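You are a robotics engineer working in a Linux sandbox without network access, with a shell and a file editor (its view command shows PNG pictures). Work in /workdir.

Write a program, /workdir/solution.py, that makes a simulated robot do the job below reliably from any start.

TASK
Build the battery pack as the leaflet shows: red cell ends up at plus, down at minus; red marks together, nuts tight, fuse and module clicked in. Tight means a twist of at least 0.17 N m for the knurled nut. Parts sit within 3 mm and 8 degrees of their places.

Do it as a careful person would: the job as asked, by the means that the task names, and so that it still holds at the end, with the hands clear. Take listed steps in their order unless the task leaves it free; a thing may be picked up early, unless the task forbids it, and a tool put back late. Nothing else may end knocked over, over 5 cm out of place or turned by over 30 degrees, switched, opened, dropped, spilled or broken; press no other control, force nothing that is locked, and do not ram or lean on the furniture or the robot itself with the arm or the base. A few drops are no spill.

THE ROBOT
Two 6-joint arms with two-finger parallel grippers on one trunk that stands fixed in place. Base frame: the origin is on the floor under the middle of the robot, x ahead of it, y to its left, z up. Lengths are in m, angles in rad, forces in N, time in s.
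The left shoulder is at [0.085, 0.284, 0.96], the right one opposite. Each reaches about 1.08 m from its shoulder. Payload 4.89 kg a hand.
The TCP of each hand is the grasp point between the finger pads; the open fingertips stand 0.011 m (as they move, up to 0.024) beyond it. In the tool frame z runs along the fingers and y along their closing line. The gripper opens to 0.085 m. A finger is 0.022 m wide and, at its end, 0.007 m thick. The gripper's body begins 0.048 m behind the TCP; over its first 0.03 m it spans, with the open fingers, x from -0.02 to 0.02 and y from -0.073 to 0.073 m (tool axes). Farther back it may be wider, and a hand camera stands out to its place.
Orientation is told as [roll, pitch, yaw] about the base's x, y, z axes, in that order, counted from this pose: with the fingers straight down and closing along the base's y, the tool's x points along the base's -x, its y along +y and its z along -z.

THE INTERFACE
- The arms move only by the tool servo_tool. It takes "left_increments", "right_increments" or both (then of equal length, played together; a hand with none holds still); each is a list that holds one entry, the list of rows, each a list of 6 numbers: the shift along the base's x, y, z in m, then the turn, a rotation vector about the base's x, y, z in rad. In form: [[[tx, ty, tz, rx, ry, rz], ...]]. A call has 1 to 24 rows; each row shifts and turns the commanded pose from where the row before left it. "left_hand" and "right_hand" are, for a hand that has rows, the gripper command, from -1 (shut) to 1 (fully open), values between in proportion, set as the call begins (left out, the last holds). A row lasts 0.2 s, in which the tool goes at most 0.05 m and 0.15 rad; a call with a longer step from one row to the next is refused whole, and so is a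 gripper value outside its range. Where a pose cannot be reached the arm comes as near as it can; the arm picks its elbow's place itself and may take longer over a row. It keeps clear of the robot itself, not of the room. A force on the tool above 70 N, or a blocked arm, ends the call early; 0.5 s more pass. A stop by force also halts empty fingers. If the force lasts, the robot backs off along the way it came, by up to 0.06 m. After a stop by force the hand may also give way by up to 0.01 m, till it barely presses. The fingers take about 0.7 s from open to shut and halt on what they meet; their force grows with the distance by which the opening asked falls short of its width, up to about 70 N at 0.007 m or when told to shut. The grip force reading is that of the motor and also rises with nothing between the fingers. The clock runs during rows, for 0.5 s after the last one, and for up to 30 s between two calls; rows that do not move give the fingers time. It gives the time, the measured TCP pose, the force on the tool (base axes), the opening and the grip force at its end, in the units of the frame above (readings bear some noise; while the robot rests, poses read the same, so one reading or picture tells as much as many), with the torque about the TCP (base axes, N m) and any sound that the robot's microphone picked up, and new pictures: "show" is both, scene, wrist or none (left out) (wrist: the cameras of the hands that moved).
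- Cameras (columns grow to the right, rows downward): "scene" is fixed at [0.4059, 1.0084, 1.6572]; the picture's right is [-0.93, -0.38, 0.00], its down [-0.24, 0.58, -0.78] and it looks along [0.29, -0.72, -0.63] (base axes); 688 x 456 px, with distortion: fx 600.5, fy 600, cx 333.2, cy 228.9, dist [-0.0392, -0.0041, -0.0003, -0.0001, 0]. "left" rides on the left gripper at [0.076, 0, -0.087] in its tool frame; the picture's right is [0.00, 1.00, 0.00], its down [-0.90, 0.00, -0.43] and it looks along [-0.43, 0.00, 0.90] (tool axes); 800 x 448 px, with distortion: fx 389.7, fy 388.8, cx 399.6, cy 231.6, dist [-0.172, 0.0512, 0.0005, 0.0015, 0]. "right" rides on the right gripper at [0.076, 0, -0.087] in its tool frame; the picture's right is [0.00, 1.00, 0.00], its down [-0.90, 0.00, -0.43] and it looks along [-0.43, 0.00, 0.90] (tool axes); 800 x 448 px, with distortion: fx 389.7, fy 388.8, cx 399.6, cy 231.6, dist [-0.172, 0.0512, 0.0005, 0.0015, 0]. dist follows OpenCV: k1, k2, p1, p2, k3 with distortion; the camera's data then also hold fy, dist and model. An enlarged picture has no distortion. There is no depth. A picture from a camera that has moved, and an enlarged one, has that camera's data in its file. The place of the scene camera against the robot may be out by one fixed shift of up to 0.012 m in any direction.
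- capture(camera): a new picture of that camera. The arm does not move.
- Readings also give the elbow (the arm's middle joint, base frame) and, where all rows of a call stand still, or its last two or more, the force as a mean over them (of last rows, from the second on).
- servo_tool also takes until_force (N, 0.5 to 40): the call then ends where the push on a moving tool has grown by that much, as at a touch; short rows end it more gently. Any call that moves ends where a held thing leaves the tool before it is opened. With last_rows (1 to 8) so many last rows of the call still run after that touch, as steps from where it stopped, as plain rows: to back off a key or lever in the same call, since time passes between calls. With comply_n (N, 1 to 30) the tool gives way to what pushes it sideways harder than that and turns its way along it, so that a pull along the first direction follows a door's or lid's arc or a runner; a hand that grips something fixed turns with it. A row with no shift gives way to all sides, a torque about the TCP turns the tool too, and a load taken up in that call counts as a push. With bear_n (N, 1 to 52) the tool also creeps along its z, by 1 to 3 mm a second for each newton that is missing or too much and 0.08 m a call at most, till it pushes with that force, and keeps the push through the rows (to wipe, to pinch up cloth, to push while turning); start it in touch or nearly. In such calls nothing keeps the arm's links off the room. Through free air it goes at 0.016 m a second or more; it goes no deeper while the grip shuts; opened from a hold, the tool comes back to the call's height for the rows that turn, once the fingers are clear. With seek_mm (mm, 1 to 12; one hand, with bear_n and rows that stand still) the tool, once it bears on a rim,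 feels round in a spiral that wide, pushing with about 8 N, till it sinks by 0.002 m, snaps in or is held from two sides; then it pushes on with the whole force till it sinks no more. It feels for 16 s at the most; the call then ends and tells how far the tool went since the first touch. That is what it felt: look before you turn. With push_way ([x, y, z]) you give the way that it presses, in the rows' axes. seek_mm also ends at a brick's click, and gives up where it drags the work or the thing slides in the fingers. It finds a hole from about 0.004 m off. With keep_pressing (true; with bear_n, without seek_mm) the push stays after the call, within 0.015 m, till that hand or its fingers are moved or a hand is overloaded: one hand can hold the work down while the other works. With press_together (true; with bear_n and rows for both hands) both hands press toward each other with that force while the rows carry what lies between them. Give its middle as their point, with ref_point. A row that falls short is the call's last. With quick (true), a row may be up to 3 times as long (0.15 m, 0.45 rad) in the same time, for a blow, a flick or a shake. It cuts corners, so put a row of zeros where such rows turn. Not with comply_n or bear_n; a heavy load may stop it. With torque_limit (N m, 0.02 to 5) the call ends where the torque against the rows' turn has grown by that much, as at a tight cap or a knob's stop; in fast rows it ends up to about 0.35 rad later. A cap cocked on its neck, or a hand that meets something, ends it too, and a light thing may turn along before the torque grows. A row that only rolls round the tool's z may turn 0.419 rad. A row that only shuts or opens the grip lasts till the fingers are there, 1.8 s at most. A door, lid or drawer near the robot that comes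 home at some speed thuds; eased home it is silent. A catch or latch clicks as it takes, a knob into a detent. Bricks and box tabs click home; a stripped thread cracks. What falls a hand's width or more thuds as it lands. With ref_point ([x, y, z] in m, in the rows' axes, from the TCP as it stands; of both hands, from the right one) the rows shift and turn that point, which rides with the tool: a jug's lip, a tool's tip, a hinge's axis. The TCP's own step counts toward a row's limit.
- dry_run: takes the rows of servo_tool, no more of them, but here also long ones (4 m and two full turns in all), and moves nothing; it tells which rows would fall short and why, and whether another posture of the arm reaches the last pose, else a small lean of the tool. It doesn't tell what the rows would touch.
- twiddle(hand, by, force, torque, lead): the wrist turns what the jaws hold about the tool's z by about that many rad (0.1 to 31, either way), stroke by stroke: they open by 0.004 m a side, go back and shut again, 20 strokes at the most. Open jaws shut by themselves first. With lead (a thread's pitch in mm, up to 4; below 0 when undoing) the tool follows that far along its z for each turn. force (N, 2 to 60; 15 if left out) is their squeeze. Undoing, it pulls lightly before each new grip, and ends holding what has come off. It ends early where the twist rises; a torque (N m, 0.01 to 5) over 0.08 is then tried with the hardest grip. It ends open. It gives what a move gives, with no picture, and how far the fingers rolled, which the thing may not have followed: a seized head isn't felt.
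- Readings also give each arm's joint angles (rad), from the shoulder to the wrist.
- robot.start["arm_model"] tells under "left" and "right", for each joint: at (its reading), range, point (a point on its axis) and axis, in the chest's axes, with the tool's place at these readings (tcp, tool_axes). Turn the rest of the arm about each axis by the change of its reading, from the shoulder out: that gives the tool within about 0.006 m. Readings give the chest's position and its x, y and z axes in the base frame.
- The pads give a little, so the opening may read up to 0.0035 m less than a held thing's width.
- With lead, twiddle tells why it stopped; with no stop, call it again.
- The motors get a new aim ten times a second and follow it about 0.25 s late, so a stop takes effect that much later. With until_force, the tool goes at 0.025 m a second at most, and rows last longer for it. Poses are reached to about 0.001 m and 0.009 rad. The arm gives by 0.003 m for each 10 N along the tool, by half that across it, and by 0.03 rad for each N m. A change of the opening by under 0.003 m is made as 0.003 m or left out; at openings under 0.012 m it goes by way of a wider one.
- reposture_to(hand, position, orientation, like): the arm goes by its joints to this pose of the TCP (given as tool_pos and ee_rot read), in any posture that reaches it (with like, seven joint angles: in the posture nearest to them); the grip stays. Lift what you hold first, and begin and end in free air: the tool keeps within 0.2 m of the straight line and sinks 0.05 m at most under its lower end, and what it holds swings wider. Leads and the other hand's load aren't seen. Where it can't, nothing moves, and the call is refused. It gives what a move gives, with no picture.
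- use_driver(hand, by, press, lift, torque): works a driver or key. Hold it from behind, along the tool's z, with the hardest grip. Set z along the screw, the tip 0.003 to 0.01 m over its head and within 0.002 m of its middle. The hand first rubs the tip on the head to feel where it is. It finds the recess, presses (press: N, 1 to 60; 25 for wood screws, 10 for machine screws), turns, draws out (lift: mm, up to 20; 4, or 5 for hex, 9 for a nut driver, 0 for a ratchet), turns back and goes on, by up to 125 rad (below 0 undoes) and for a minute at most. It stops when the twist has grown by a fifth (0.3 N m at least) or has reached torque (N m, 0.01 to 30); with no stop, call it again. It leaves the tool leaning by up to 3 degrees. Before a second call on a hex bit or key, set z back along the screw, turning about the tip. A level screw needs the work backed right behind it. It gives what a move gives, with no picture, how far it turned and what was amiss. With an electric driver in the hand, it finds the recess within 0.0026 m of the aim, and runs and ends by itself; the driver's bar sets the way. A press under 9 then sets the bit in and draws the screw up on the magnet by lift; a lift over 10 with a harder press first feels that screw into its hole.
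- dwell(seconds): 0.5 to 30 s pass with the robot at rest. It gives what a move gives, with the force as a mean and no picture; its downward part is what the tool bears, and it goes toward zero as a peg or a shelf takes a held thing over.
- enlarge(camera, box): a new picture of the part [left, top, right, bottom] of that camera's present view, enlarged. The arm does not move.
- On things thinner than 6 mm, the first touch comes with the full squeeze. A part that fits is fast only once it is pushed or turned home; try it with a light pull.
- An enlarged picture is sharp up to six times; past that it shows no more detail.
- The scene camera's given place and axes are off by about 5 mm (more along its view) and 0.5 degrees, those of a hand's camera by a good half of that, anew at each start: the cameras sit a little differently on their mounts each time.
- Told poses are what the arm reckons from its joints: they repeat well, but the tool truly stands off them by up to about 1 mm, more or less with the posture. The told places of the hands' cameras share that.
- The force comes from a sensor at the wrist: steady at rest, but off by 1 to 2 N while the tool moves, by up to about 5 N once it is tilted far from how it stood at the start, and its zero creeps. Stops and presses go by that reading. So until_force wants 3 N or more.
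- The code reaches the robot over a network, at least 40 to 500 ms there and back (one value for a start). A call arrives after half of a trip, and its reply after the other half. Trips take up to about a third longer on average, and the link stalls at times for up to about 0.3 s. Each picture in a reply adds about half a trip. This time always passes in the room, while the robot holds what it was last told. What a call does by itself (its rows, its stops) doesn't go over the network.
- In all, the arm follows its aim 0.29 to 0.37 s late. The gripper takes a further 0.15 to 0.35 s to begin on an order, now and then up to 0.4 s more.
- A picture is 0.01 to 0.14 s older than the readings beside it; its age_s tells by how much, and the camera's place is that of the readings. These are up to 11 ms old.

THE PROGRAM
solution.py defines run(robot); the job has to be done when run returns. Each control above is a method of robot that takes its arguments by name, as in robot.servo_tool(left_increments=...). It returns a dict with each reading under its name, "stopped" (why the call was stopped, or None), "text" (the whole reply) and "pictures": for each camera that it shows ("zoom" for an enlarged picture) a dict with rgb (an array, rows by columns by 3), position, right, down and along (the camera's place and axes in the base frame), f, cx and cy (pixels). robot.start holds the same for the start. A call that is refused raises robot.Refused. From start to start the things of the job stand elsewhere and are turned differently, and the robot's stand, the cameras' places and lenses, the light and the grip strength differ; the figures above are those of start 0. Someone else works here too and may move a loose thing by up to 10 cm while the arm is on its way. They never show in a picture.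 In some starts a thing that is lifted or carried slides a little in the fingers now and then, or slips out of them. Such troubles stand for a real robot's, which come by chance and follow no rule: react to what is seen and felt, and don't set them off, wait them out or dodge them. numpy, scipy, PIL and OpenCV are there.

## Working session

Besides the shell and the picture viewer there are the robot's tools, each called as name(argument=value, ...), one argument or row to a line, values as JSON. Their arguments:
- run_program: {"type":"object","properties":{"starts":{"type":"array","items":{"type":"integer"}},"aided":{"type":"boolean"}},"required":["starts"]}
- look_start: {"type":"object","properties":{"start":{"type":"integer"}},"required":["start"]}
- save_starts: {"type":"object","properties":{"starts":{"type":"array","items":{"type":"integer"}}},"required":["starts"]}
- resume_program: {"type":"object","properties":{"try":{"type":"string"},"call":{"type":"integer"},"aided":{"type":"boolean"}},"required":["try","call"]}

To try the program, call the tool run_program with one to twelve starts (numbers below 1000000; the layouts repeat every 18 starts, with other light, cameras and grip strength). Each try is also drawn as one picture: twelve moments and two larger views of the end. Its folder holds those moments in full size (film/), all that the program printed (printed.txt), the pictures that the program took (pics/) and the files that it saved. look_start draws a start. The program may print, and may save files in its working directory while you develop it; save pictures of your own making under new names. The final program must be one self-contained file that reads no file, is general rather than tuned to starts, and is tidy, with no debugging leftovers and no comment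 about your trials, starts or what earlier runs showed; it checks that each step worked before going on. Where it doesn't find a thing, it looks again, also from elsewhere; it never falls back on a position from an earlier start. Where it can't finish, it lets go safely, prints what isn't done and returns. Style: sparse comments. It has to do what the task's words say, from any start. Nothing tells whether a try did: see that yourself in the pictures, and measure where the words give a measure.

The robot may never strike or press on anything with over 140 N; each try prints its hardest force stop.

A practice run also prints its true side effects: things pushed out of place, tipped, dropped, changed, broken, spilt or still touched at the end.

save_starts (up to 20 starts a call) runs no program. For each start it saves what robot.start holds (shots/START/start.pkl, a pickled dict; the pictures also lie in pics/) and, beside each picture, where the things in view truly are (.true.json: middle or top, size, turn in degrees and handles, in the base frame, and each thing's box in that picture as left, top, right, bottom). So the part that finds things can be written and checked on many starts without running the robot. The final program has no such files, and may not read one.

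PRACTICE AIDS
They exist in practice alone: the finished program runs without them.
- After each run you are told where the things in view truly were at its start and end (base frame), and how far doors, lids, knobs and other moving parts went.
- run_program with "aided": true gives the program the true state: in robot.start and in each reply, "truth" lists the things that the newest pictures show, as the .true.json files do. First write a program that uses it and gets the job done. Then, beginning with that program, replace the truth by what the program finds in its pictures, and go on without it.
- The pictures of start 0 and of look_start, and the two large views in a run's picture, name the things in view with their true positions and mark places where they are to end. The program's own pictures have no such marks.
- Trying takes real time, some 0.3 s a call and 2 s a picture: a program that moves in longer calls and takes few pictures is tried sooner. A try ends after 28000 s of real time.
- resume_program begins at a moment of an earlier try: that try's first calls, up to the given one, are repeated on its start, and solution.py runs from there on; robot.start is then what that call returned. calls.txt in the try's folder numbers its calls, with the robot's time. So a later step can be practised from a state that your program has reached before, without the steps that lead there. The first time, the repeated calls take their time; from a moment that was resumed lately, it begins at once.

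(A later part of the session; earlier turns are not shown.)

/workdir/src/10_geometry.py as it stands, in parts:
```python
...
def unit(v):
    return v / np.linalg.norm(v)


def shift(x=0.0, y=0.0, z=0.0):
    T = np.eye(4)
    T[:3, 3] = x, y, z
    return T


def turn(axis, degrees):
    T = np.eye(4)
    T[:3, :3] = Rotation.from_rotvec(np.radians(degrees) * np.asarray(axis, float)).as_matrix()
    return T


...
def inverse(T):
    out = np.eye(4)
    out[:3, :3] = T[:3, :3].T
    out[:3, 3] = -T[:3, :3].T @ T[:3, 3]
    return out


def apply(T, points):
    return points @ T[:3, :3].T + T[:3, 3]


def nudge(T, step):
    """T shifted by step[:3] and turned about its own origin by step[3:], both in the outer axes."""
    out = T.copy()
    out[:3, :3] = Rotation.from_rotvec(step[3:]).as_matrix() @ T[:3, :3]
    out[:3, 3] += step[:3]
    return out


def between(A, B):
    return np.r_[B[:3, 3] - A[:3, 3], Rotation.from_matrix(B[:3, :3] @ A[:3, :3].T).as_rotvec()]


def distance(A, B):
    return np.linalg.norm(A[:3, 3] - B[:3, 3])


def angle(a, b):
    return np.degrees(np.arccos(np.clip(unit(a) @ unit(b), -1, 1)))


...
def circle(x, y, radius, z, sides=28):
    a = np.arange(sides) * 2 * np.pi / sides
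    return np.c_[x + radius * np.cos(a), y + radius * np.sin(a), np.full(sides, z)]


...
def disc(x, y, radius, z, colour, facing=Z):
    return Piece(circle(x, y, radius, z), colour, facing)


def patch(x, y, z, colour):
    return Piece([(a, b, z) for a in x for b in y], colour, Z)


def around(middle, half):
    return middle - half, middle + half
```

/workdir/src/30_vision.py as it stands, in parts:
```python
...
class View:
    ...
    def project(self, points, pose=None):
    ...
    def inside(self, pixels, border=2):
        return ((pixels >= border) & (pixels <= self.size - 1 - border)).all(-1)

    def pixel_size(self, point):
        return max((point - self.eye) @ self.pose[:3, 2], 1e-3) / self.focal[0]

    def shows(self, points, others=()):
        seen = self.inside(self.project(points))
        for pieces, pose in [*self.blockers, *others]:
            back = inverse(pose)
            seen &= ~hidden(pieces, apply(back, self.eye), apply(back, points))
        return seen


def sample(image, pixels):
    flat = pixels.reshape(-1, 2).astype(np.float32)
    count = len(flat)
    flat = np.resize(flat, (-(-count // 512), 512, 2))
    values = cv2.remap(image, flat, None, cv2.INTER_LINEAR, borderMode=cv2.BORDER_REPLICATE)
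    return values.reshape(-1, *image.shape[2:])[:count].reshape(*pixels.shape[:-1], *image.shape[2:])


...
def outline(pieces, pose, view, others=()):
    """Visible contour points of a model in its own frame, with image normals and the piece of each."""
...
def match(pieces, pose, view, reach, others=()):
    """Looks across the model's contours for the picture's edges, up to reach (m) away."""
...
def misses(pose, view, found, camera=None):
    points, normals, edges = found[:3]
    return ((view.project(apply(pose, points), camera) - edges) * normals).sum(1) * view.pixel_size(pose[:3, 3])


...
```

View /workdir/pics/a.png

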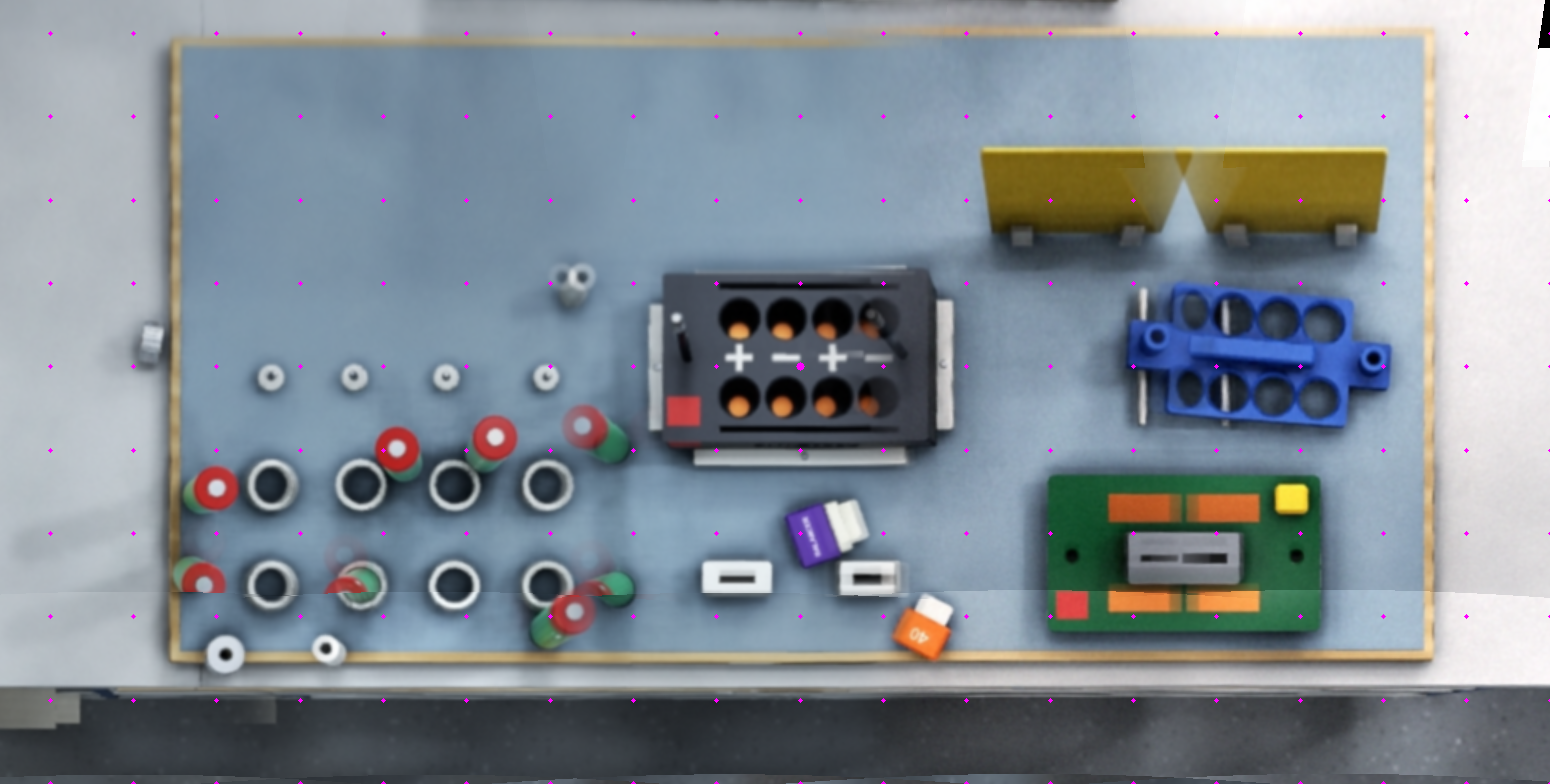

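```bash
cd /workdir; cat > src/20_parts.py <<'EOF'


# ---------------------------------------------------------------- the kit (mm; the holder's top middle is the pack's origin)

MAT, TABLE = -28, -38
BOARD = (-179, 200), (-380, 380)
BENCH = (-195, 215), (-520, 560)
ROWS, COLUMNS, STUDS, SLOTS = (22, -22), (39, 13, -13, -39), (68, -68), (40, -40)
PLUS_COLUMNS = 39, -13


def surface(pieces, spacing=3 * MM):
    points = []
    for piece in pieces:
        if piece.planes is None:
            continue
        low, high = piece.points.min(0), piece.points.max(0)
        grid = np.stack(np.meshgrid(*[np.linspace(a, b, int((b - a) / spacing) + 2) for a, b in zip(low, high)]), -1).reshape(-1, 3)
        gap = piece.gap(grid)
        grid, gap = grid[np.abs(gap) < spacing * 0.6], gap[np.abs(gap) < spacing * 0.6]
        normal = piece.planes[(grid @ piece.planes[:, :3].T + piece.planes[:, 3]).argmax(1), :3]
        points.append(grid - normal * gap[:, None])
    return np.vstack(points)


class Part:
    """pieces: its model. rests: how it can lie on a level. probes: (colour, points) to find it by.
    twins: the turns that leave it looking the same."""

    def __init__(self, name, pieces, rests=(), probes=(), twins=(np.eye(4),), round_=False):
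        self.name, self.pieces, self.rests, self.twins, self.round = name, pieces, rests, list(twins), round_
        self.probes = [(colour, np.array(points, float) * MM) for colour, points in probes]
        self.cloud = surface(pieces)
        self.corners = self.cloud[ConvexHull(self.cloud).vertices]
        self.radius = np.linalg.norm(self.cloud, axis=1).max()


def grid_of(x, y, z):
    return list(itertools.product(x, y, z))


def rest(height, tilt=0):
    return shift(z=height * MM) @ turn(Y, tilt)


def bored(radius, half, bore):
    ends = [(half, Z), (-half, -Z)]
    return ([rod(0, 0, radius, (-half, half), 'any', 0.8)] + [disc(0, 0, radius - 0.7, z, 'any', way) for z, way in ends]
            + [disc(0, 0, bore, z, 'dark', way) for z, way in ends])


def holder_pieces():
    pieces = [box((-47, 47), (-82, 82), (MAT, 0)), patch((-47, 47), (-82, 82), 0, 'any'), patch((-38, -22), (61, 79), 0, 'red')]
    pieces += [rod(0, y, 3, (0, 60), sides=12) for y in STUDS]
    pieces += [patch(around(x, 1.75), (-50.2, 50.2), 0, 'dark') for x in SLOTS]
    pieces += [disc(x, y, 12, 0, 'dark') for x in ROWS for y in COLUMNS]
    pieces += [patch((-1.8, 1.8), around(y, 7.6), 0, 'light') for y in COLUMNS]
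    return pieces + [patch(x, around(y, 1.8), 0, 'light') for y in PLUS_COLUMNS for x in ((-7.6, -1.8), (1.8, 7.6))]


def fitting_pieces():
    pieces = [rod(x, y, 15.8, (MAT, MAT + 12), sides=12) for x in (-70, -130) for y in (155, 210, 265, 320)]
    for y in (155, 215, 270, 320):
        pieces += [rod(-5, y, 7.8, (MAT, MAT + 4), sides=12), rod(-5, y, 2.4, (MAT, MAT + 14), sides=6)]
    pieces += [box((-136, -114), around(y, half), (MAT, MAT + 14)) for y, half in ((40, 20), (-40, 22))]
    pieces += [box((-38, 38), around(y, 4.5), (MAT, MAT + 10)) for y in (87, -87)]
    pieces += [box(around(x, 4.5), (-64, 64), (MAT, MAT + 10)) for x in (52, -52)]
    pieces += [box(x, around(y, 2), (MAT, MAT + 8)) for x in ((-35, 45), (-152, -72)) for y in (-205, -255)]
    return pieces + [box((73, 87), around(y + d, 6), (MAT, MAT + 14)) for y in (-165, -295) for d in (-33, 33)]


def plate_pieces():
    pieces = [box((-47, 47), (-82, 82), (0, 5), 'green'), box((-14.2, 14.2), (-38, 38), (5, 20)),
              patch((-14.2, 14.2), (-38, 38), 20, 'any'), box((25, 41), (-75, -57), (5, 12.5), 'yellow', 1.5),
              patch((-40, -24), (59, 77), 5, 'red'), patch((-1.6, 1.6), around(21, 10.15), 20, 'dark'),
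              patch((-2.55, 2.55), around(-19, 12.15), 20, 'dark')]
    return pieces + [patch(around(x, 8.1), around(y, 21.1), 5, 'orange') for x in (28, -28) for y in (26, -26)]


def spacer_pieces():
    pieces = [box((-37, 37), (-56, 56), (0, 6), 'blue'), box((-5, 5), (-34, 34), (6, 19.5), 'any', 1.5)]
    for side in (1, -1):
        pieces += [box((-13, 13), (side * 50, side * 80), (0, 6), 'blue'), rod(0, side * 68, 7.5, (6, 19.5), None, 1),
                   disc(0, side * 68, 3.5, 19.5, 'dark')]
    return pieces + [disc(x, y, 11.6, 5, 'any') for x in ROWS for y in COLUMNS]


HALF_TURN = np.eye(4), turn(Z, 180)
ROUND = [turn(Z, a) for a in range(0, 360, 15)]
ROUND_AND_OVER = ROUND + [T @ turn(X, 180) for T in ROUND]

FITTINGS = Part('fittings', fitting_pieces())
HOLDER = Part('holder', holder_pieces(), [rest(-MAT)],
              [('red', grid_of((-34, -26), (65, 75), [0])), ('dark', grid_of((-34, 0, 34), (-75, -58, 56), [0])),
               ('light', grid_of([0], COLUMNS, [0]))])
CELL = Part('cell', [rod(0, 0, 10.5, (27, 34.6), 'red', 0.6), rod(0, 0, 10.5, (-27, 27), 'green'), rod(0, 0, 10.5, (-35, -27), 'any', 0.6),
                     disc(0, 0, 4, 35, 'light'), disc(0, 0, 8.5, -35, 'any', -Z)],
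            [rest(35), rest(10.5, 90), rest(35, 180)],
            [('cell', grid_of([0], [0], (20, 8, -8, -20))), ('red', circle(0, 0, 6.5, 32, 6))], ROUND, True)
SLEEVE = Part('sleeve', bored(7.5, 13, 3.7), [rest(13), rest(7.5, 90)], (), ROUND_AND_OVER, True)
NUT = Part('nut', bored(11.5, 6, 3.2), [rest(6), rest(11.5, 90), rest(8, 38)], (), ROUND_AND_OVER, True)
SPACER = Part('spacer', spacer_pieces(), [rest(6)],
              [('blue', grid_of([0], (-76, -50, -25, 0, 25, 50, 76), [6]) + grid_of((-32, 32), (-52, -26, 0, 26, 52), [6])),
               ('not blue', grid_of((-22, 22), (-68, -39, -13, 13, 39, 68), [6]))], HALF_TURN)
GUARD = Part('guard', [box((-1.5, 1.5), (-50, 50), (-35, 35), 'yellow')], [rest(38), rest(1.5, 90)],
             [('yellow', grid_of([0], (-45, -15, 15, 45), (-15, 8, 31))),
              ('not yellow', grid_of([0], (-56, 56), (-15, 8, 31)) + grid_of([0], (-30, 0, 30), (-42, 42)))],
             [A @ B for A in HALF_TURN for B in (np.eye(4), turn(X, 180))])
PLATE = Part('plate', plate_pieces(), [rest(7)],
             [('green', grid_of((-42, -12, 12), (-76, -54), [5]) + grid_of((-12, 12, 42), (54, 76), [5]) + grid_of((-42, 42), (-25, 0, 25), [5])),
              ('orange', grid_of((-30, 30), (-42, -12, 12, 42), [5])), ('red', grid_of((-35, -29), (64, 72), [5]))])
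FUSE = Part('fuse', [box((-4.75, 4.75), (-14.5, 14.5), (0, 21), 'orange', 1.5), box((-1.4, 1.4), (-10, 10), (-12, 0), 'any', 0.5)],
            [rest(4.75, 90)], [('orange', grid_of([0], (-11.5, 11.5), (3, 10.5, 18))), ('pale', grid_of([0], (-6, 0, 6), (-5, -9))),
                               ('not orange', grid_of([0], (-20, 20), (4, 17)) + grid_of([0], (-9, 9), (-6, 26)))], HALF_TURN)
MODULE = Part('module', [box((-6, 6), (-17, 17), (8, 32), 'purple', 1.5), box((-5, 5), (-15, 15), (0, 8), 'any', 1.5),
                         box((-2.35, 2.35), (-12, 12), (-12, 0), 'any', 0.5)],
              [rest(6, 90)], [('purple', grid_of([0], (-14, 14), (11, 20, 29))), ('pale', grid_of([0], (-8, 0, 8), (2, -8))),
                              ('not purple', grid_of([0], (-23, 23), (12, 28)) + grid_of([0], (-10, 10), (1, 38)))], HALF_TURN)


# ---------------------------------------------------------------- the gripper

def fingertip(opening):
    return 0.0243 - 0.0572 * (1 - np.sqrt(1 - ((opening / 2 - 0.005) / 0.0572) ** 2))


def gripper_boxes(opening, shut_to=None):
    """Boxes (low and high corners, tool frame) round the hand while its opening goes to shut_to."""
    wide, narrow = opening / MM / 2, (opening if shut_to is None else shut_to) / MM / 2
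    tip, back = fingertip(2 * narrow * MM) / MM, fingertip(opening) / MM
    finger = [(11, narrow, wide + 7, back - 38, tip), (8, narrow + 7, wide + 13, back - 38, tip - 5),
              (19.5, narrow, wide + 14, back - 52, tip - 38), (14, narrow + 13, wide + 31, back - 56, tip - 37),
              (19.5, 0.75 * narrow, max(wide + 32, 50), back - 70, tip - 54)]
    boxes = [((-x, min(s * a, s * b), z0), (x, max(s * a, s * b), z1)) for x, a, b, z0, z1 in finger for s in (1, -1)]
    boxes += [((-20, -64 - wide / 4, -100), (20, 64 + wide / 4, -48)), ((-38, -38, -170), (38, 38, -98)),
              ((-58, -17, -121), (-30, 17, -83)), ((30, -15, -126), (100, 15, -80))]
    return np.array(boxes) * MM


def finger_pieces(opening):
    return [box(*(corners / MM + [[-1], [1]]).T) for corners in gripper_boxes(opening)[:10]]
EOF
cat > src/35_find.py <<'EOF'


# ---------------------------------------------------------------- finding things

HUES = {'red': (-2, 13, 0.42), 'orange': (24, 13, 0.5), 'yellow': (50, 11, 0.55), 'green': (135, 36, 0.26),
        'blue': (222, 16, 0.55), 'purple': (268, 26, 0.27)}


def ramp(values, middle, width):
    return np.clip((values - middle) / width + 0.5, 0, 1)


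def colour_map(view, colour):
    if colour not in view.maps:
        if colour.startswith('not '):
            result = 1 - colour_map(view, colour[4:])
        elif colour == 'cell':
            result = cv2.morphologyEx(np.maximum(colour_map(view, 'green'), colour_map(view, 'red')), cv2.MORPH_CLOSE, np.ones((7, 7)))
        else:
            hue, saturation, value = cv2.split(cv2.cvtColor(view.smooth / 255, cv2.COLOR_RGB2HSV))
            if colour in HUES:
                middle, half, least = HUES[colour]
                result = ramp(-np.abs((hue - middle + 180) % 360 - 180), -half, 6) * ramp(saturation, least, 0.14) * ramp(value, 0.14, 0.08)
            elif colour == 'dark':
                result = ramp(-value, -0.45, 0.15) * ramp(-saturation * value, -0.13, 0.06)
            else:
                result = ramp(value, 0.5, 0.25) * ramp(-saturation, -0.16 if colour == 'pale' else -0.25, 0.1)
        view.maps[colour] = result.astype(np.float32)
    return view.maps[colour]


def uncovered(view, things, margin=3):
    """1 where the picture shows none of these things, nor the fingers."""
    free = np.ones(view.rgb.shape[:2], np.uint8)
    for pieces, pose in [*view.blockers, *things]:
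        for piece in pieces:
            points = apply(pose, piece.points)
            points = points[(points - view.eye) @ view.pose[:3, 2] > 0.01]
            if piece.planes is not None and len(points) > 2:
                cv2.fillConvexPoly(free, cv2.convexHull(np.clip(view.project(points), -4000, 4000).astype(np.int32)), 0)
    return cv2.erode(free, np.ones((2 * margin + 1,) * 2, np.uint8)).astype(np.float32)


def level_at(pack, point):
    x, y, _ = np.moveaxis(apply(inverse(pack), point) / MM, -1, 0)
    on_board = (x > BOARD[0][0]) & (x < BOARD[0][1]) & (y > BOARD[1][0]) & (y < BOARD[1][1])
    return pack[2, 3] + np.where(on_board, MAT, TABLE) * MM


class Survey:
    """Pictures of a stretch of the bench, laid over each other on a level grid."""

    def __init__(self, views, ground, step, known=()):
        self.views, self.ground, self.step = views, ground, step
        self.across = unit(ground[1, 0] - ground[0, 0]), unit(ground[0, 1] - ground[0, 0])
        self.free = [uncovered(view, known) for view in views]
        self.layers = {}

    @classmethod
    def over(cls, views, pack, xs, ys, step, known=()):
        x, y = np.meshgrid(np.arange(*xs, step), np.arange(*ys, step), indexing='ij')
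        ground = apply(pack, np.stack([x, y, 0 * x], -1))
        ground[..., 2] = level_at(pack, ground)
        return cls(views, ground, step, known)

    def sights(self, height):
        if height not in self.layers:
            points = self.ground + Z * height
            self.layers[height] = []
            for view, free in zip(self.views, self.free):
                pixels = view.project(points).astype(np.float32)
                to = points - view.eye
                weight = view.inside(pixels) * sample(free, pixels) * (to[..., 2] ** 2 / (to ** 2).sum(-1)) ** 2
                self.layers[height].append((view, pixels, weight.astype(np.float32)))
        return self.layers[height]

    def layer(self, colour, height):
        height = round(height / (4 * MM)) * 4 * MM
        if (colour, height) not in self.layers:
            sights = self.sights(height)
            total = sum(weight for _, _, weight in sights)
            self.layers[colour, height] = sum(sample(colour_map(view, colour), at) * weight for view, at, weight in sights) / (total + 0.02)
        return self.layers[colour, height]

    def proposals(self, part, count):
        """The likeliest poses of a coloured part, the best for each spot and way of lying."""
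        found = []
        for lie in part.rests:
            upright = abs(lie[2, 2]) > 0.9
            first = apply(lie, part.probes[0][1])
            spots = np.argwhere(ndimage.maximum_filter(self.layer(part.probes[0][0], first[:, 2].mean()) > 0.4,
                                                       2 * int(np.hypot(*first.T[:2]).min() / self.step) + 5))
            if not len(spots):
                continue
            yaws = [0] if part.round and upright else range(0, 360, 6 if part.radius > 0.05 else 12)
            scores = np.ones((len(yaws), len(spots)))
            for row, yaw in zip(scores, yaws):
                for colour, points in part.probes:
                    total = 0
                    for point in apply(turn(Z, yaw) @ lie, points):
                        at = np.clip(spots + np.rint([point @ way / self.step for way in self.across]).astype(int), 0, np.array(self.ground.shape[:2]) - 1)
                        total = total + self.layer(colour, point[2])[at[:, 0], at[:, 1]]
                    row *= 0.1 + 0.9 * total / len(points)
            best = scores.max(0) ** (2 / len(part.probes))
            for _ in range(count):
                k = best.argmax()
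                if best[k] < 0.3:
                    break
                found.append((best[k], shift(*self.ground[tuple(spots[k])]) @ turn(Z, yaws[scores[:, k].argmax()]) @ lie))
                best[np.linalg.norm(spots - spots[k], axis=1) * self.step < max(0.5 * part.radius, 0.016)] = 0
        return sorted(found, key=lambda entry: -entry[0])

    def oddities(self, count):
        """Spots that differ from the ground round them, in each picture that shows them."""
        total, weights = 0, 0
        for view, pixels, weight in self.sights(6 * MM):
            picture = np.log(sample(view.smooth, pixels) + 25)
            odd = np.inf
            for axis in (0, 1):
                beside = [np.roll(picture, int(away * MM / self.step), axis) for away in (-46, -34, -22, 22, 34, 46, 58)]
                odd = np.minimum(odd, np.linalg.norm(picture - np.median(beside, 0), axis=2))
            total, weights = total + weight * np.sqrt(np.minimum(odd, 0.8)), weights + weight
        odd = ndimage.gaussian_filter((total / (weights + 0.05)) ** 2, 4 * MM / self.step)
        peaks = np.argwhere((odd == ndimage.maximum_filter(odd, int(20 * MM / self.step))) & (odd > 0.06))
        peaks = sorted(peaks, key=lambda at: -odd[tuple(at)])[:count]
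        return [(odd[tuple(at)], self.ground[tuple(at)]) for at in peaks]


def best_views(views, point, count, others=()):
    near = point + np.array([[0, 0, 0], [8, 8, 0], [8, -8, 0], [-8, 8, 0], [-8, -8, 0]]) * MM
    worth = [view.shows(near, others).mean() ** 2 * unit(view.eye - point)[2] / view.pixel_size(point) for view in views]
    return [views[k] for k in np.argsort(worth)[::-1][:count] if worth[k] > 0.3 * max(worth) > 0]


def coloured(part, pose, views, others=()):
    """The share of the part's coloured contour that has the right colour on its inner side."""
    shares = {}
    for view in views:
        points, normals, index = outline(part.pieces, pose, view, others)
        for i in np.unique(index):
            if part.pieces[i].colour in HUES:
                pixels = view.project(apply(pose, points[index == i])) - normals[index == i] * 2 * MM / view.pixel_size(pose[:3, 3])
                shares.setdefault(part.pieces[i].colour, []).extend(sample(colour_map(view, part.pieces[i].colour), pixels))
    return np.mean([np.mean(values) for values in shares.values()]) if shares else 0.0


def nearby(things, point, reach=0.16):
    return [(pieces, pose) for pieces, pose in things if np.linalg.norm(pose[:3, 3] - point) < reach or len(pieces) > 30]


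def recognise(part, survey, count, known=()):
    """Up to count poses of a coloured part that the pictures bear out."""
    tried = []
    for likeness, guess in survey.proposals(part, count + 3):
        if any(worth > 0.6 and overlap(part, guess, part, pose) for worth, pose in tried):
            continue
        others = nearby(known, guess[:3, 3])
        views = best_views(survey.views, guess[:3, 3], 3, others)
        if views:
            pose, quality = fit(part.pieces, guess, views, (5, 5, 3, 3, 3, 10), 5 * MM, others=others)
            tried.append((np.sqrt(quality * coloured(part, pose, views, others)), pose))
    kept = []
    for worth, pose in sorted(tried, key=lambda entry: -entry[0]):
        if worth > 0.45 and not any(overlap(part, pose, part, other) for _, other in kept):
            kept.append((worth, pose))
    return kept[:count]


def overlap(part, pose, other, other_pose, depth=1.2 * MM):
    if distance(pose, other_pose) > part.radius + other.radius:
        return False
    points = apply(inverse(other_pose) @ pose, np.vstack([part.cloud, part.cloud * 0.5]))
    return distance(pose, other_pose) < 0.012 or any(piece.planes is not None and piece.gap(points).min() < -depth for piece in other.pieces)


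def identify(ground, views, parts, others=()):
    """Which of the plain round parts lies at this spot, and how: (quality, part, pose)."""
    tried = []
    for order in range(3):
        for part in parts:
            if order < len(part.rests):
                for yaw in ([0], range(0, 180, 30), range(0, 360, 45))[order]:
                    pose, quality = fit(part.pieces, shift(*ground) @ turn(Z, yaw) @ part.rests[order], views, (5, 5, 5, 12, 12, 12), 5 * MM, others=others)
                    tried.append((quality, part, pose))
        if max(entry[0] for entry in tried) > 0.8:
            break
    tried.sort(key=lambda entry: -entry[0])
    for _, part, guess in tried[:3]:
        pose, quality = fit(part.pieces, guess, views, (5, 5, 5, 15, 15, 15), 2.5 * MM, others=others)
        tried.append((quality, part, pose))
    return max(tried, key=lambda entry: entry[0])


def calibrate(views, pack):
    """The camera's offset from its told place, from pictures of the holder: (offset, holder pose, quality)."""
    prior = np.r_[np.full(3, 3 * MM), np.full(3, 0.008), np.full(3, 0.02), 0.001, 0.001, 0.05]
    state = np.zeros(12)

    def unpack(s):
        return nudge(np.eye(4), (s * prior)[:6]), nudge(pack, (s * prior)[6:])

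    fitted = [fit(HOLDER.pieces, pack, [view], (6, 6, 4, 0.5, 0.5, 3), 8 * MM)[0] for view in views]
    for reach in (1.5 * MM, 1.2 * MM, 1.0 * MM):
        found = [match(HOLDER.pieces, pose, view, reach) for pose, view in zip(fitted, views)]

        def errors(s):
            offset, pose = unpack(s)
            return np.concatenate([misses(pose, view, f, view.told @ offset) * f[3] / MM for view, f in zip(views, found)] + [0.3 * s])

        state = least_squares(errors, state, loss='soft_l1', f_scale=0.3).x
        offset, pose = unpack(state)
        for view in views:
            view.pose = view.told @ offset
        fitted = [pose] * len(views)
    return offset, pose, float(np.mean(np.abs(errors(state)) < 0.5))
EOF
cat > t1.py <<'EOF'
from lab import *
NAMES={'battery cell':CELL,'nylon sleeve':SLEEVE,'knurled nut':NUT,'cell spacer':SPACER,'contact plate':PLATE,'side guard':GUARD}
def T(pr): 
    M=np.eye(4); M[:3,3]=pr[0]; M[:3,:3]=pr[1]; return M
FING=finger_pieces(0.085)
def load(s):
    o=pickle.load(open(f'runs/006_start{s}/out.pkl','rb')); corr={}; packs={}
    for h in HANDS:
        vs=[View(p,blockers=[(FING,T(pr))]) for hh,p,pr in o['cal'] if hh==h]
        corr[h],packs[h],q=calibrate(vs,shift(*o['H']))
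        print(s,h,'cal',between(np.eye(4),corr[h])*1000,'H',between(shift(*o['H']),packs[h])*1000,round(q,2))
    o['views']=[View(p,corr[h],[(FING,T(pr))]) for h,p,pr in o['survey']]
    o['pack']=packs['left']
    return o
if __name__=='__main__':
  for s in map(int,sys.argv[1:]):
    t=time.time(); o=load(s); pack=o['pack']; t1=time.time()
    known=[(HOLDER.pieces,pack)]
    S=Survey.over(o['views'],pack,np.array(BENCH[0])*MM,np.array(BENCH[1])*MM,2*MM)
    def err(part,pose):
        c=[np.array(t['centre']) for t in o['truth'] if NAMES.get(t['name']) is part]
        return min((np.linalg.norm((x-pose[:3,3])[:2]) for x in c),default=0)*1000
    for part,n in ((HOLDER,1),(PLATE,1),(SPACER,1),(GUARD,2),(CELL,8),(FUSE,1),(MODULE,1)):
        r=recognise(part,S,n+1,known if part is not HOLDER else [])
        print('  ',part.name,len(r),' '.join(f'{w:.2f}/{err(part,p):.1f}mm/{angle(p[:3,2],Z):.0f}' for w,p in r))
        if part is not HOLDER: known+=[(part.pieces,p) for w,p in r[:n]]
    t2=time.time()
    S=Survey.over(o['views'],pack,np.array(BENCH[0])*MM,np.array(BENCH[1])*MM,2*MM,known+[(FITTINGS.pieces,pack)])
    tr=[np.array(t['centre']) for t in o['truth'] if NAMES.get(t['name']) in (NUT,SLEEVE)]
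    print('   odd',' '.join(f'{w:.2f}/{min(np.linalg.norm((x-g)[:2]) for x in tr)*1000:.0f}' for w,g in S.oddities(9)),'time',round(t1-t,1),round(t2-t1,1),round(time.time()-t2,1))
EOF
python3 t1.py 0 2 3 5 6 8 12 13 16 17
```

```text
0 left cal [ 1.3885  2.0724 -4.8416 -2.3702  3.077   3.9606] H [-0.6504 -0.7445  0.2083  1.3576  0.2609 -1.3641] 0.91
0 right cal [ 2.8313 -2.4059  0.5411 -4.4997  0.6255 -1.6727] H [ 0.4656 -1.6765 -2.4711  0.4095  4.1036 -5.56  ] 0.87
   holder 1 0.90/0.0mm/0
   plate 1 0.91/1.2mm/0
   spacer 1 0.78/0.6mm/2
   guard 2 0.71/2.8mm/1 0.66/2.7mm/1
   cell 8 0.85/0.7mm/0 0.85/1.0mm/0 0.79/0.7mm/0 0.78/0.8mm/0 0.76/0.8mm/0 0.75/0.7mm/0 0.72/1.1mm/0 0.64/0.6mm/0
   fuse 1 0.92/0.0mm/90
   module 1 0.81/0.0mm/90
   odd 0.52/184 0.50/13 0.49/9 0.49/4 0.48/118 0.45/278 0.45/346 0.44/64 0.43/217 time 1.4 5.9 0.8
2 left cal [ 1.7705 -0.6546 -2.1098 -4.363  -0.195   7.4982] H [-0.1431 -1.4011  0.828  -0.6859 -2.3227 -2.3266] 0.91
2 right cal [ 0.683  -0.7318  1.434   1.0703 -3.7863  1.7183] H [ 0.45   -0.5469 -0.7136 -0.0735  1.2435  2.0588] 0.92
   holder 1 0.94/0.0mm/0
   plate 1 0.94/1.0mm/0
   spacer 1 0.78/1.0mm/1
   guard 2 0.82/1.3mm/0 0.78/0.7mm/1
   cell 8 0.86/1.6mm/0 0.86/1.5mm/0 0.85/1.4mm/0 0.85/1.5mm/0 0.85/1.5mm/0 0.83/1.4mm/0 0.76/1.4mm/0 0.74/1.5mm/0
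   fuse 1 0.92/0.0mm/90
   module 1 0.91/0.0mm/90
   odd 0.66/331 0.64/245 0.58/12 0.51/359 0.49/3 0.48/360 0.45/298 0.44/397 0.43/134 time 0.9 5.0 0.8
3 left cal [-3.2213 -0.8916  0.7703  0.2162 -5.1634 -3.8434] H [ 0.2055  0.8744 -0.9604  0.2397  3.4948  2.5147] 0.9
3 right cal [-1.0129 -1.8716 -2.8778 -3.8199  8.7581 -2.0268] H [ 0.7314  0.9156 -1.2259  2.9933 -0.0955 -0.9492] 0.9
   holder 1 0.94/0.0mm/0
   plate 1 0.98/1.3mm/0
   spacer 1 0.78/1.6mm/0
   guard 2 0.87/1.0mm/1 0.84/1.0mm/0
   cell 8 0.87/0.6mm/0 0.84/1.0mm/0 0.82/0.5mm/0 0.78/0.5mm/0 0.76/0.6mm/0 0.75/0.5mm/0 0.74/0.9mm/1 0.71/0.3mm/1
   fuse 1 0.75/0.0mm/90
   module 1 0.61/0.0mm/90
   odd 0.63/286 0.57/396 0.55/10 0.54/364 0.53/10 0.52/257 0.52/121 0.51/7 0.49/609 time 1.0 5.2 1.2
5 left cal [ 0.8432 -1.5761  0.4447  1.4806  2.9246  2.6031] H [ 1.292   0.3432  1.2617  1.6938 -2.7725 -1.3433] 0.89
5 right cal [-0.1258 -2.2779  2.6378 -1.1072 -2.9454  3.2113] H [-0.3352  0.6359 -0.1171 -0.7213 -3.3797  1.0945] 0.91
   holder 1 0.82/0.0mm/1
   plate 1 0.93/0.3mm/0
   spacer 1 0.75/0.5mm/0
   guard 2 0.77/1.3mm/1 0.62/1.3mm/0
   cell 8 0.85/2.1mm/0 0.85/1.8mm/0 0.84/1.5mm/0 0.84/1.5mm/0 0.81/1.4mm/0 0.78/2.1mm/0 0.78/1.7mm/0 0.48/2.1mm/1
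   fuse 1 0.81/0.0mm/90
   module 1 0.74/0.0mm/90
   odd 0.64/251 0.54/227 0.50/327 0.49/6 0.48/369 0.46/597 0.46/25 0.41/3 0.40/130 time 1.7 8.1 1.2
6 left cal [-1.9306 -1.4819 -2.9938  3.5229  1.9002  1.5975] H [-0.0303  0.3355  0.6094  1.0788 -2.7407  1.9151] 0.88
6 right cal [ 1.1337 -1.5138  0.0385  3.9031  0.5534 -2.0475] H [-0.165  -0.2119  0.3862  1.6892 -1.8675  2.4729] 0.89
   holder 1 0.93/0.0mm/0
   plate 1 0.93/0.7mm/0
   spacer 1 0.68/0.9mm/0
   guard 2 0.83/0.2mm/1 0.82/0.5mm/1
   cell 8 0.85/0.3mm/0 0.84/0.2mm/90 0.81/0.7mm/0 0.80/0.5mm/0 0.77/0.4mm/0 0.77/0.4mm/0 0.74/0.8mm/1 0.73/0.3mm/0
   fuse 1 0.86/0.0mm/90
   module 1 0.82/0.0mm/90
   odd 0.63/153 0.52/93 0.52/209 0.48/13 0.38/275 0.38/10 0.38/238 0.38/9 0.38/1 time 1.6 6.0 0.9
8 left cal [ 0.159  -0.882  -1.2754 -5.3171  0.5792 -8.4448] H [ 0.2916 -1.1218  0.5154 -0.5037 -3.0289 -3.0065] 0.91
8 right cal [ 2.2746 -1.2163 -4.0405 -1.9015  0.9944 -3.3223] H [ 1.2935  0.5765  0.1827  3.2163 -4.025   1.8815] 0.9
   holder 1 0.88/0.0mm/0
   plate 1 0.91/2.3mm/1
   spacer 1 0.64/2.3mm/1
   guard 2 0.83/1.8mm/1 0.72/1.4mm/1
   cell 8 0.81/1.3mm/0 0.81/2.0mm/1 0.79/1.6mm/0 0.76/1.7mm/1 0.76/1.4mm/0 0.75/0.9mm/0 0.71/1.8mm/0 0.66/1.3mm/0
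   fuse 1 0.86/0.0mm/90
   module 1 0.70/0.0mm/90
   odd 0.64/227 0.59/305 0.53/193 0.47/8 0.46/12 0.46/5 0.44/5 0.44/15 0.42/14 time 1.1 6.0 0.8
12 left cal [ 2.3661 -0.5911  0.478  -3.3509  2.6362  3.6799] H [ 0.7481  0.2048 -0.3022  2.9722  2.0241 -0.6342] 0.87
12 right cal [ 3.0614  1.5953 -2.8495  0.523   0.338  -6.6849] H [ 0.0656  1.1404  0.4528  1.3693 -1.2766  0.8815] 0.83
   holder 1 0.90/0.0mm/1
   plate 1 0.91/1.0mm/0
   spacer 1 0.68/1.2mm/1
   guard 2 0.82/1.2mm/1 0.81/0.8mm/1
   cell 8 0.87/1.1mm/0 0.80/1.1mm/0 0.79/0.8mm/0 0.78/1.2mm/0 0.77/1.0mm/0 0.75/1.0mm/0 0.75/0.7mm/0 0.72/1.0mm/0
   fuse 1 0.90/0.0mm/90
   module 1 0.89/0.0mm/90
   odd 0.61/265 0.56/338 0.56/13 0.54/225 0.50/107 0.47/9 0.45/397 0.41/13 0.40/129 time 0.9 5.2 1.0
13 left cal [1.3219 2.2768 3.6487 3.1667 1.2883 5.9459] H [-1.8207 -0.0053 -1.2067  2.2828  4.6666  2.0134] 0.87
13 right cal [ 1.3587 -1.4973  4.5787 -3.1359 -2.6635  4.5059] H [-0.4283 -1.5674 -0.9645  0.5228  1.5346 -4.5896] 0.87
   holder 1 0.78/0.0mm/0
   plate 1 0.85/1.6mm/0
   spacer 1 0.70/1.8mm/1
   guard 2 0.84/2.5mm/1 0.71/2.2mm/1
   cell 8 0.84/2.4mm/0 0.84/3.0mm/1 0.77/2.3mm/0 0.77/2.5mm/0 0.74/2.7mm/1 0.72/2.7mm/1 0.69/2.4mm/1 0.69/2.3mm/0
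   fuse 1 0.83/0.0mm/90
   module 1 0.78/0.0mm/90
   odd 0.60/279 0.55/356 0.53/14 0.52/14 0.52/398 0.45/136 0.44/42 0.43/261 0.43/13 time 1.2 4.9 0.8
16 left cal [ 1.8943  1.0892 -0.4729  0.2691 -3.5303 -1.9604] H [-0.3559  1.3111  0.2237  3.0315  0.4709 -0.443 ] 0.82
16 right cal [-1.2073  0.1572 -4.2643  1.1615 -1.2404 -0.0252] H [-1.2622  0.1905  0.1974  0.9582  1.102   1.1211] 0.88
   holder 1 0.89/0.0mm/0
   plate 1 0.96/1.3mm/0
   spacer 1 0.72/0.4mm/0
   guard 2 0.83/1.4mm/0 0.81/1.3mm/1
   cell 8 0.86/1.6mm/1 0.84/1.3mm/0 0.84/1.5mm/0 0.83/1.6mm/0 0.76/1.2mm/0 0.75/1.3mm/0 0.75/2.2mm/1 0.54/5.1mm/90
   fuse 1 0.67/0.0mm/90
   module 1 0.81/0.0mm/90
   odd 0.61/12 0.59/226 0.56/15 0.55/185 0.54/302 0.50/103 0.46/371 0.44/304 0.43/126 time 1.2 5.4 0.7
17 left cal [ 1.0448  1.9246 -1.604  -3.3178 -0.3745 -1.0487] H [ 0.5631 -1.3897  1.0094 -0.7245 -2.3274 -1.2286] 0.92
17 right cal [-0.2929  0.5785  4.4535 -0.4665  1.069   0.5559] H [ 0.9792  0.2496 -0.0914  0.0179 -3.0854 -0.1083] 0.9
   holder 1 0.95/0.0mm/1
   plate 1 0.95/1.6mm/0
   spacer 1 0.83/1.9mm/4
   guard 3 0.84/0.9mm/1 0.70/0.8mm/0 0.46/41.8mm/90
   cell 8 0.89/1.6mm/0 0.87/1.6mm/0 0.84/1.7mm/0 0.81/1.6mm/0 0.81/1.5mm/0 0.80/1.7mm/0 0.79/0.8mm/0 0.77/1.6mm/0
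   fuse 1 0.89/0.0mm/90
   module 1 0.78/0.0mm/90
   odd 0.59/369 0.56/9 0.51/119 0.50/549 0.50/1 0.49/481 0.47/401 0.47/6 0.46/388 time 0.8 4.8 0.7
```

```bash
cd /workdir; ls; wc -l src/*.py *.py
```

```text
__pycache__
bp.py
corr1.pkl
dev.py
kin.py
lab.py
m1.py
m2.py
m3.py
mont.py
pics
rect.py
runs
shots
solution.py
src
start0
t1.py
  129 src/10_geometry.py
  141 src/20_parts.py
  171 src/30_vision.py
  215 src/35_find.py
   26 bp.py
   38 dev.py
   31 kin.py
   53 lab.py
   26 m1.py
   43 m2.py
   17 m3.py
   11 mont.py
   12 rect.py
   22 solution.py
   30 t1.py
  965 total
```

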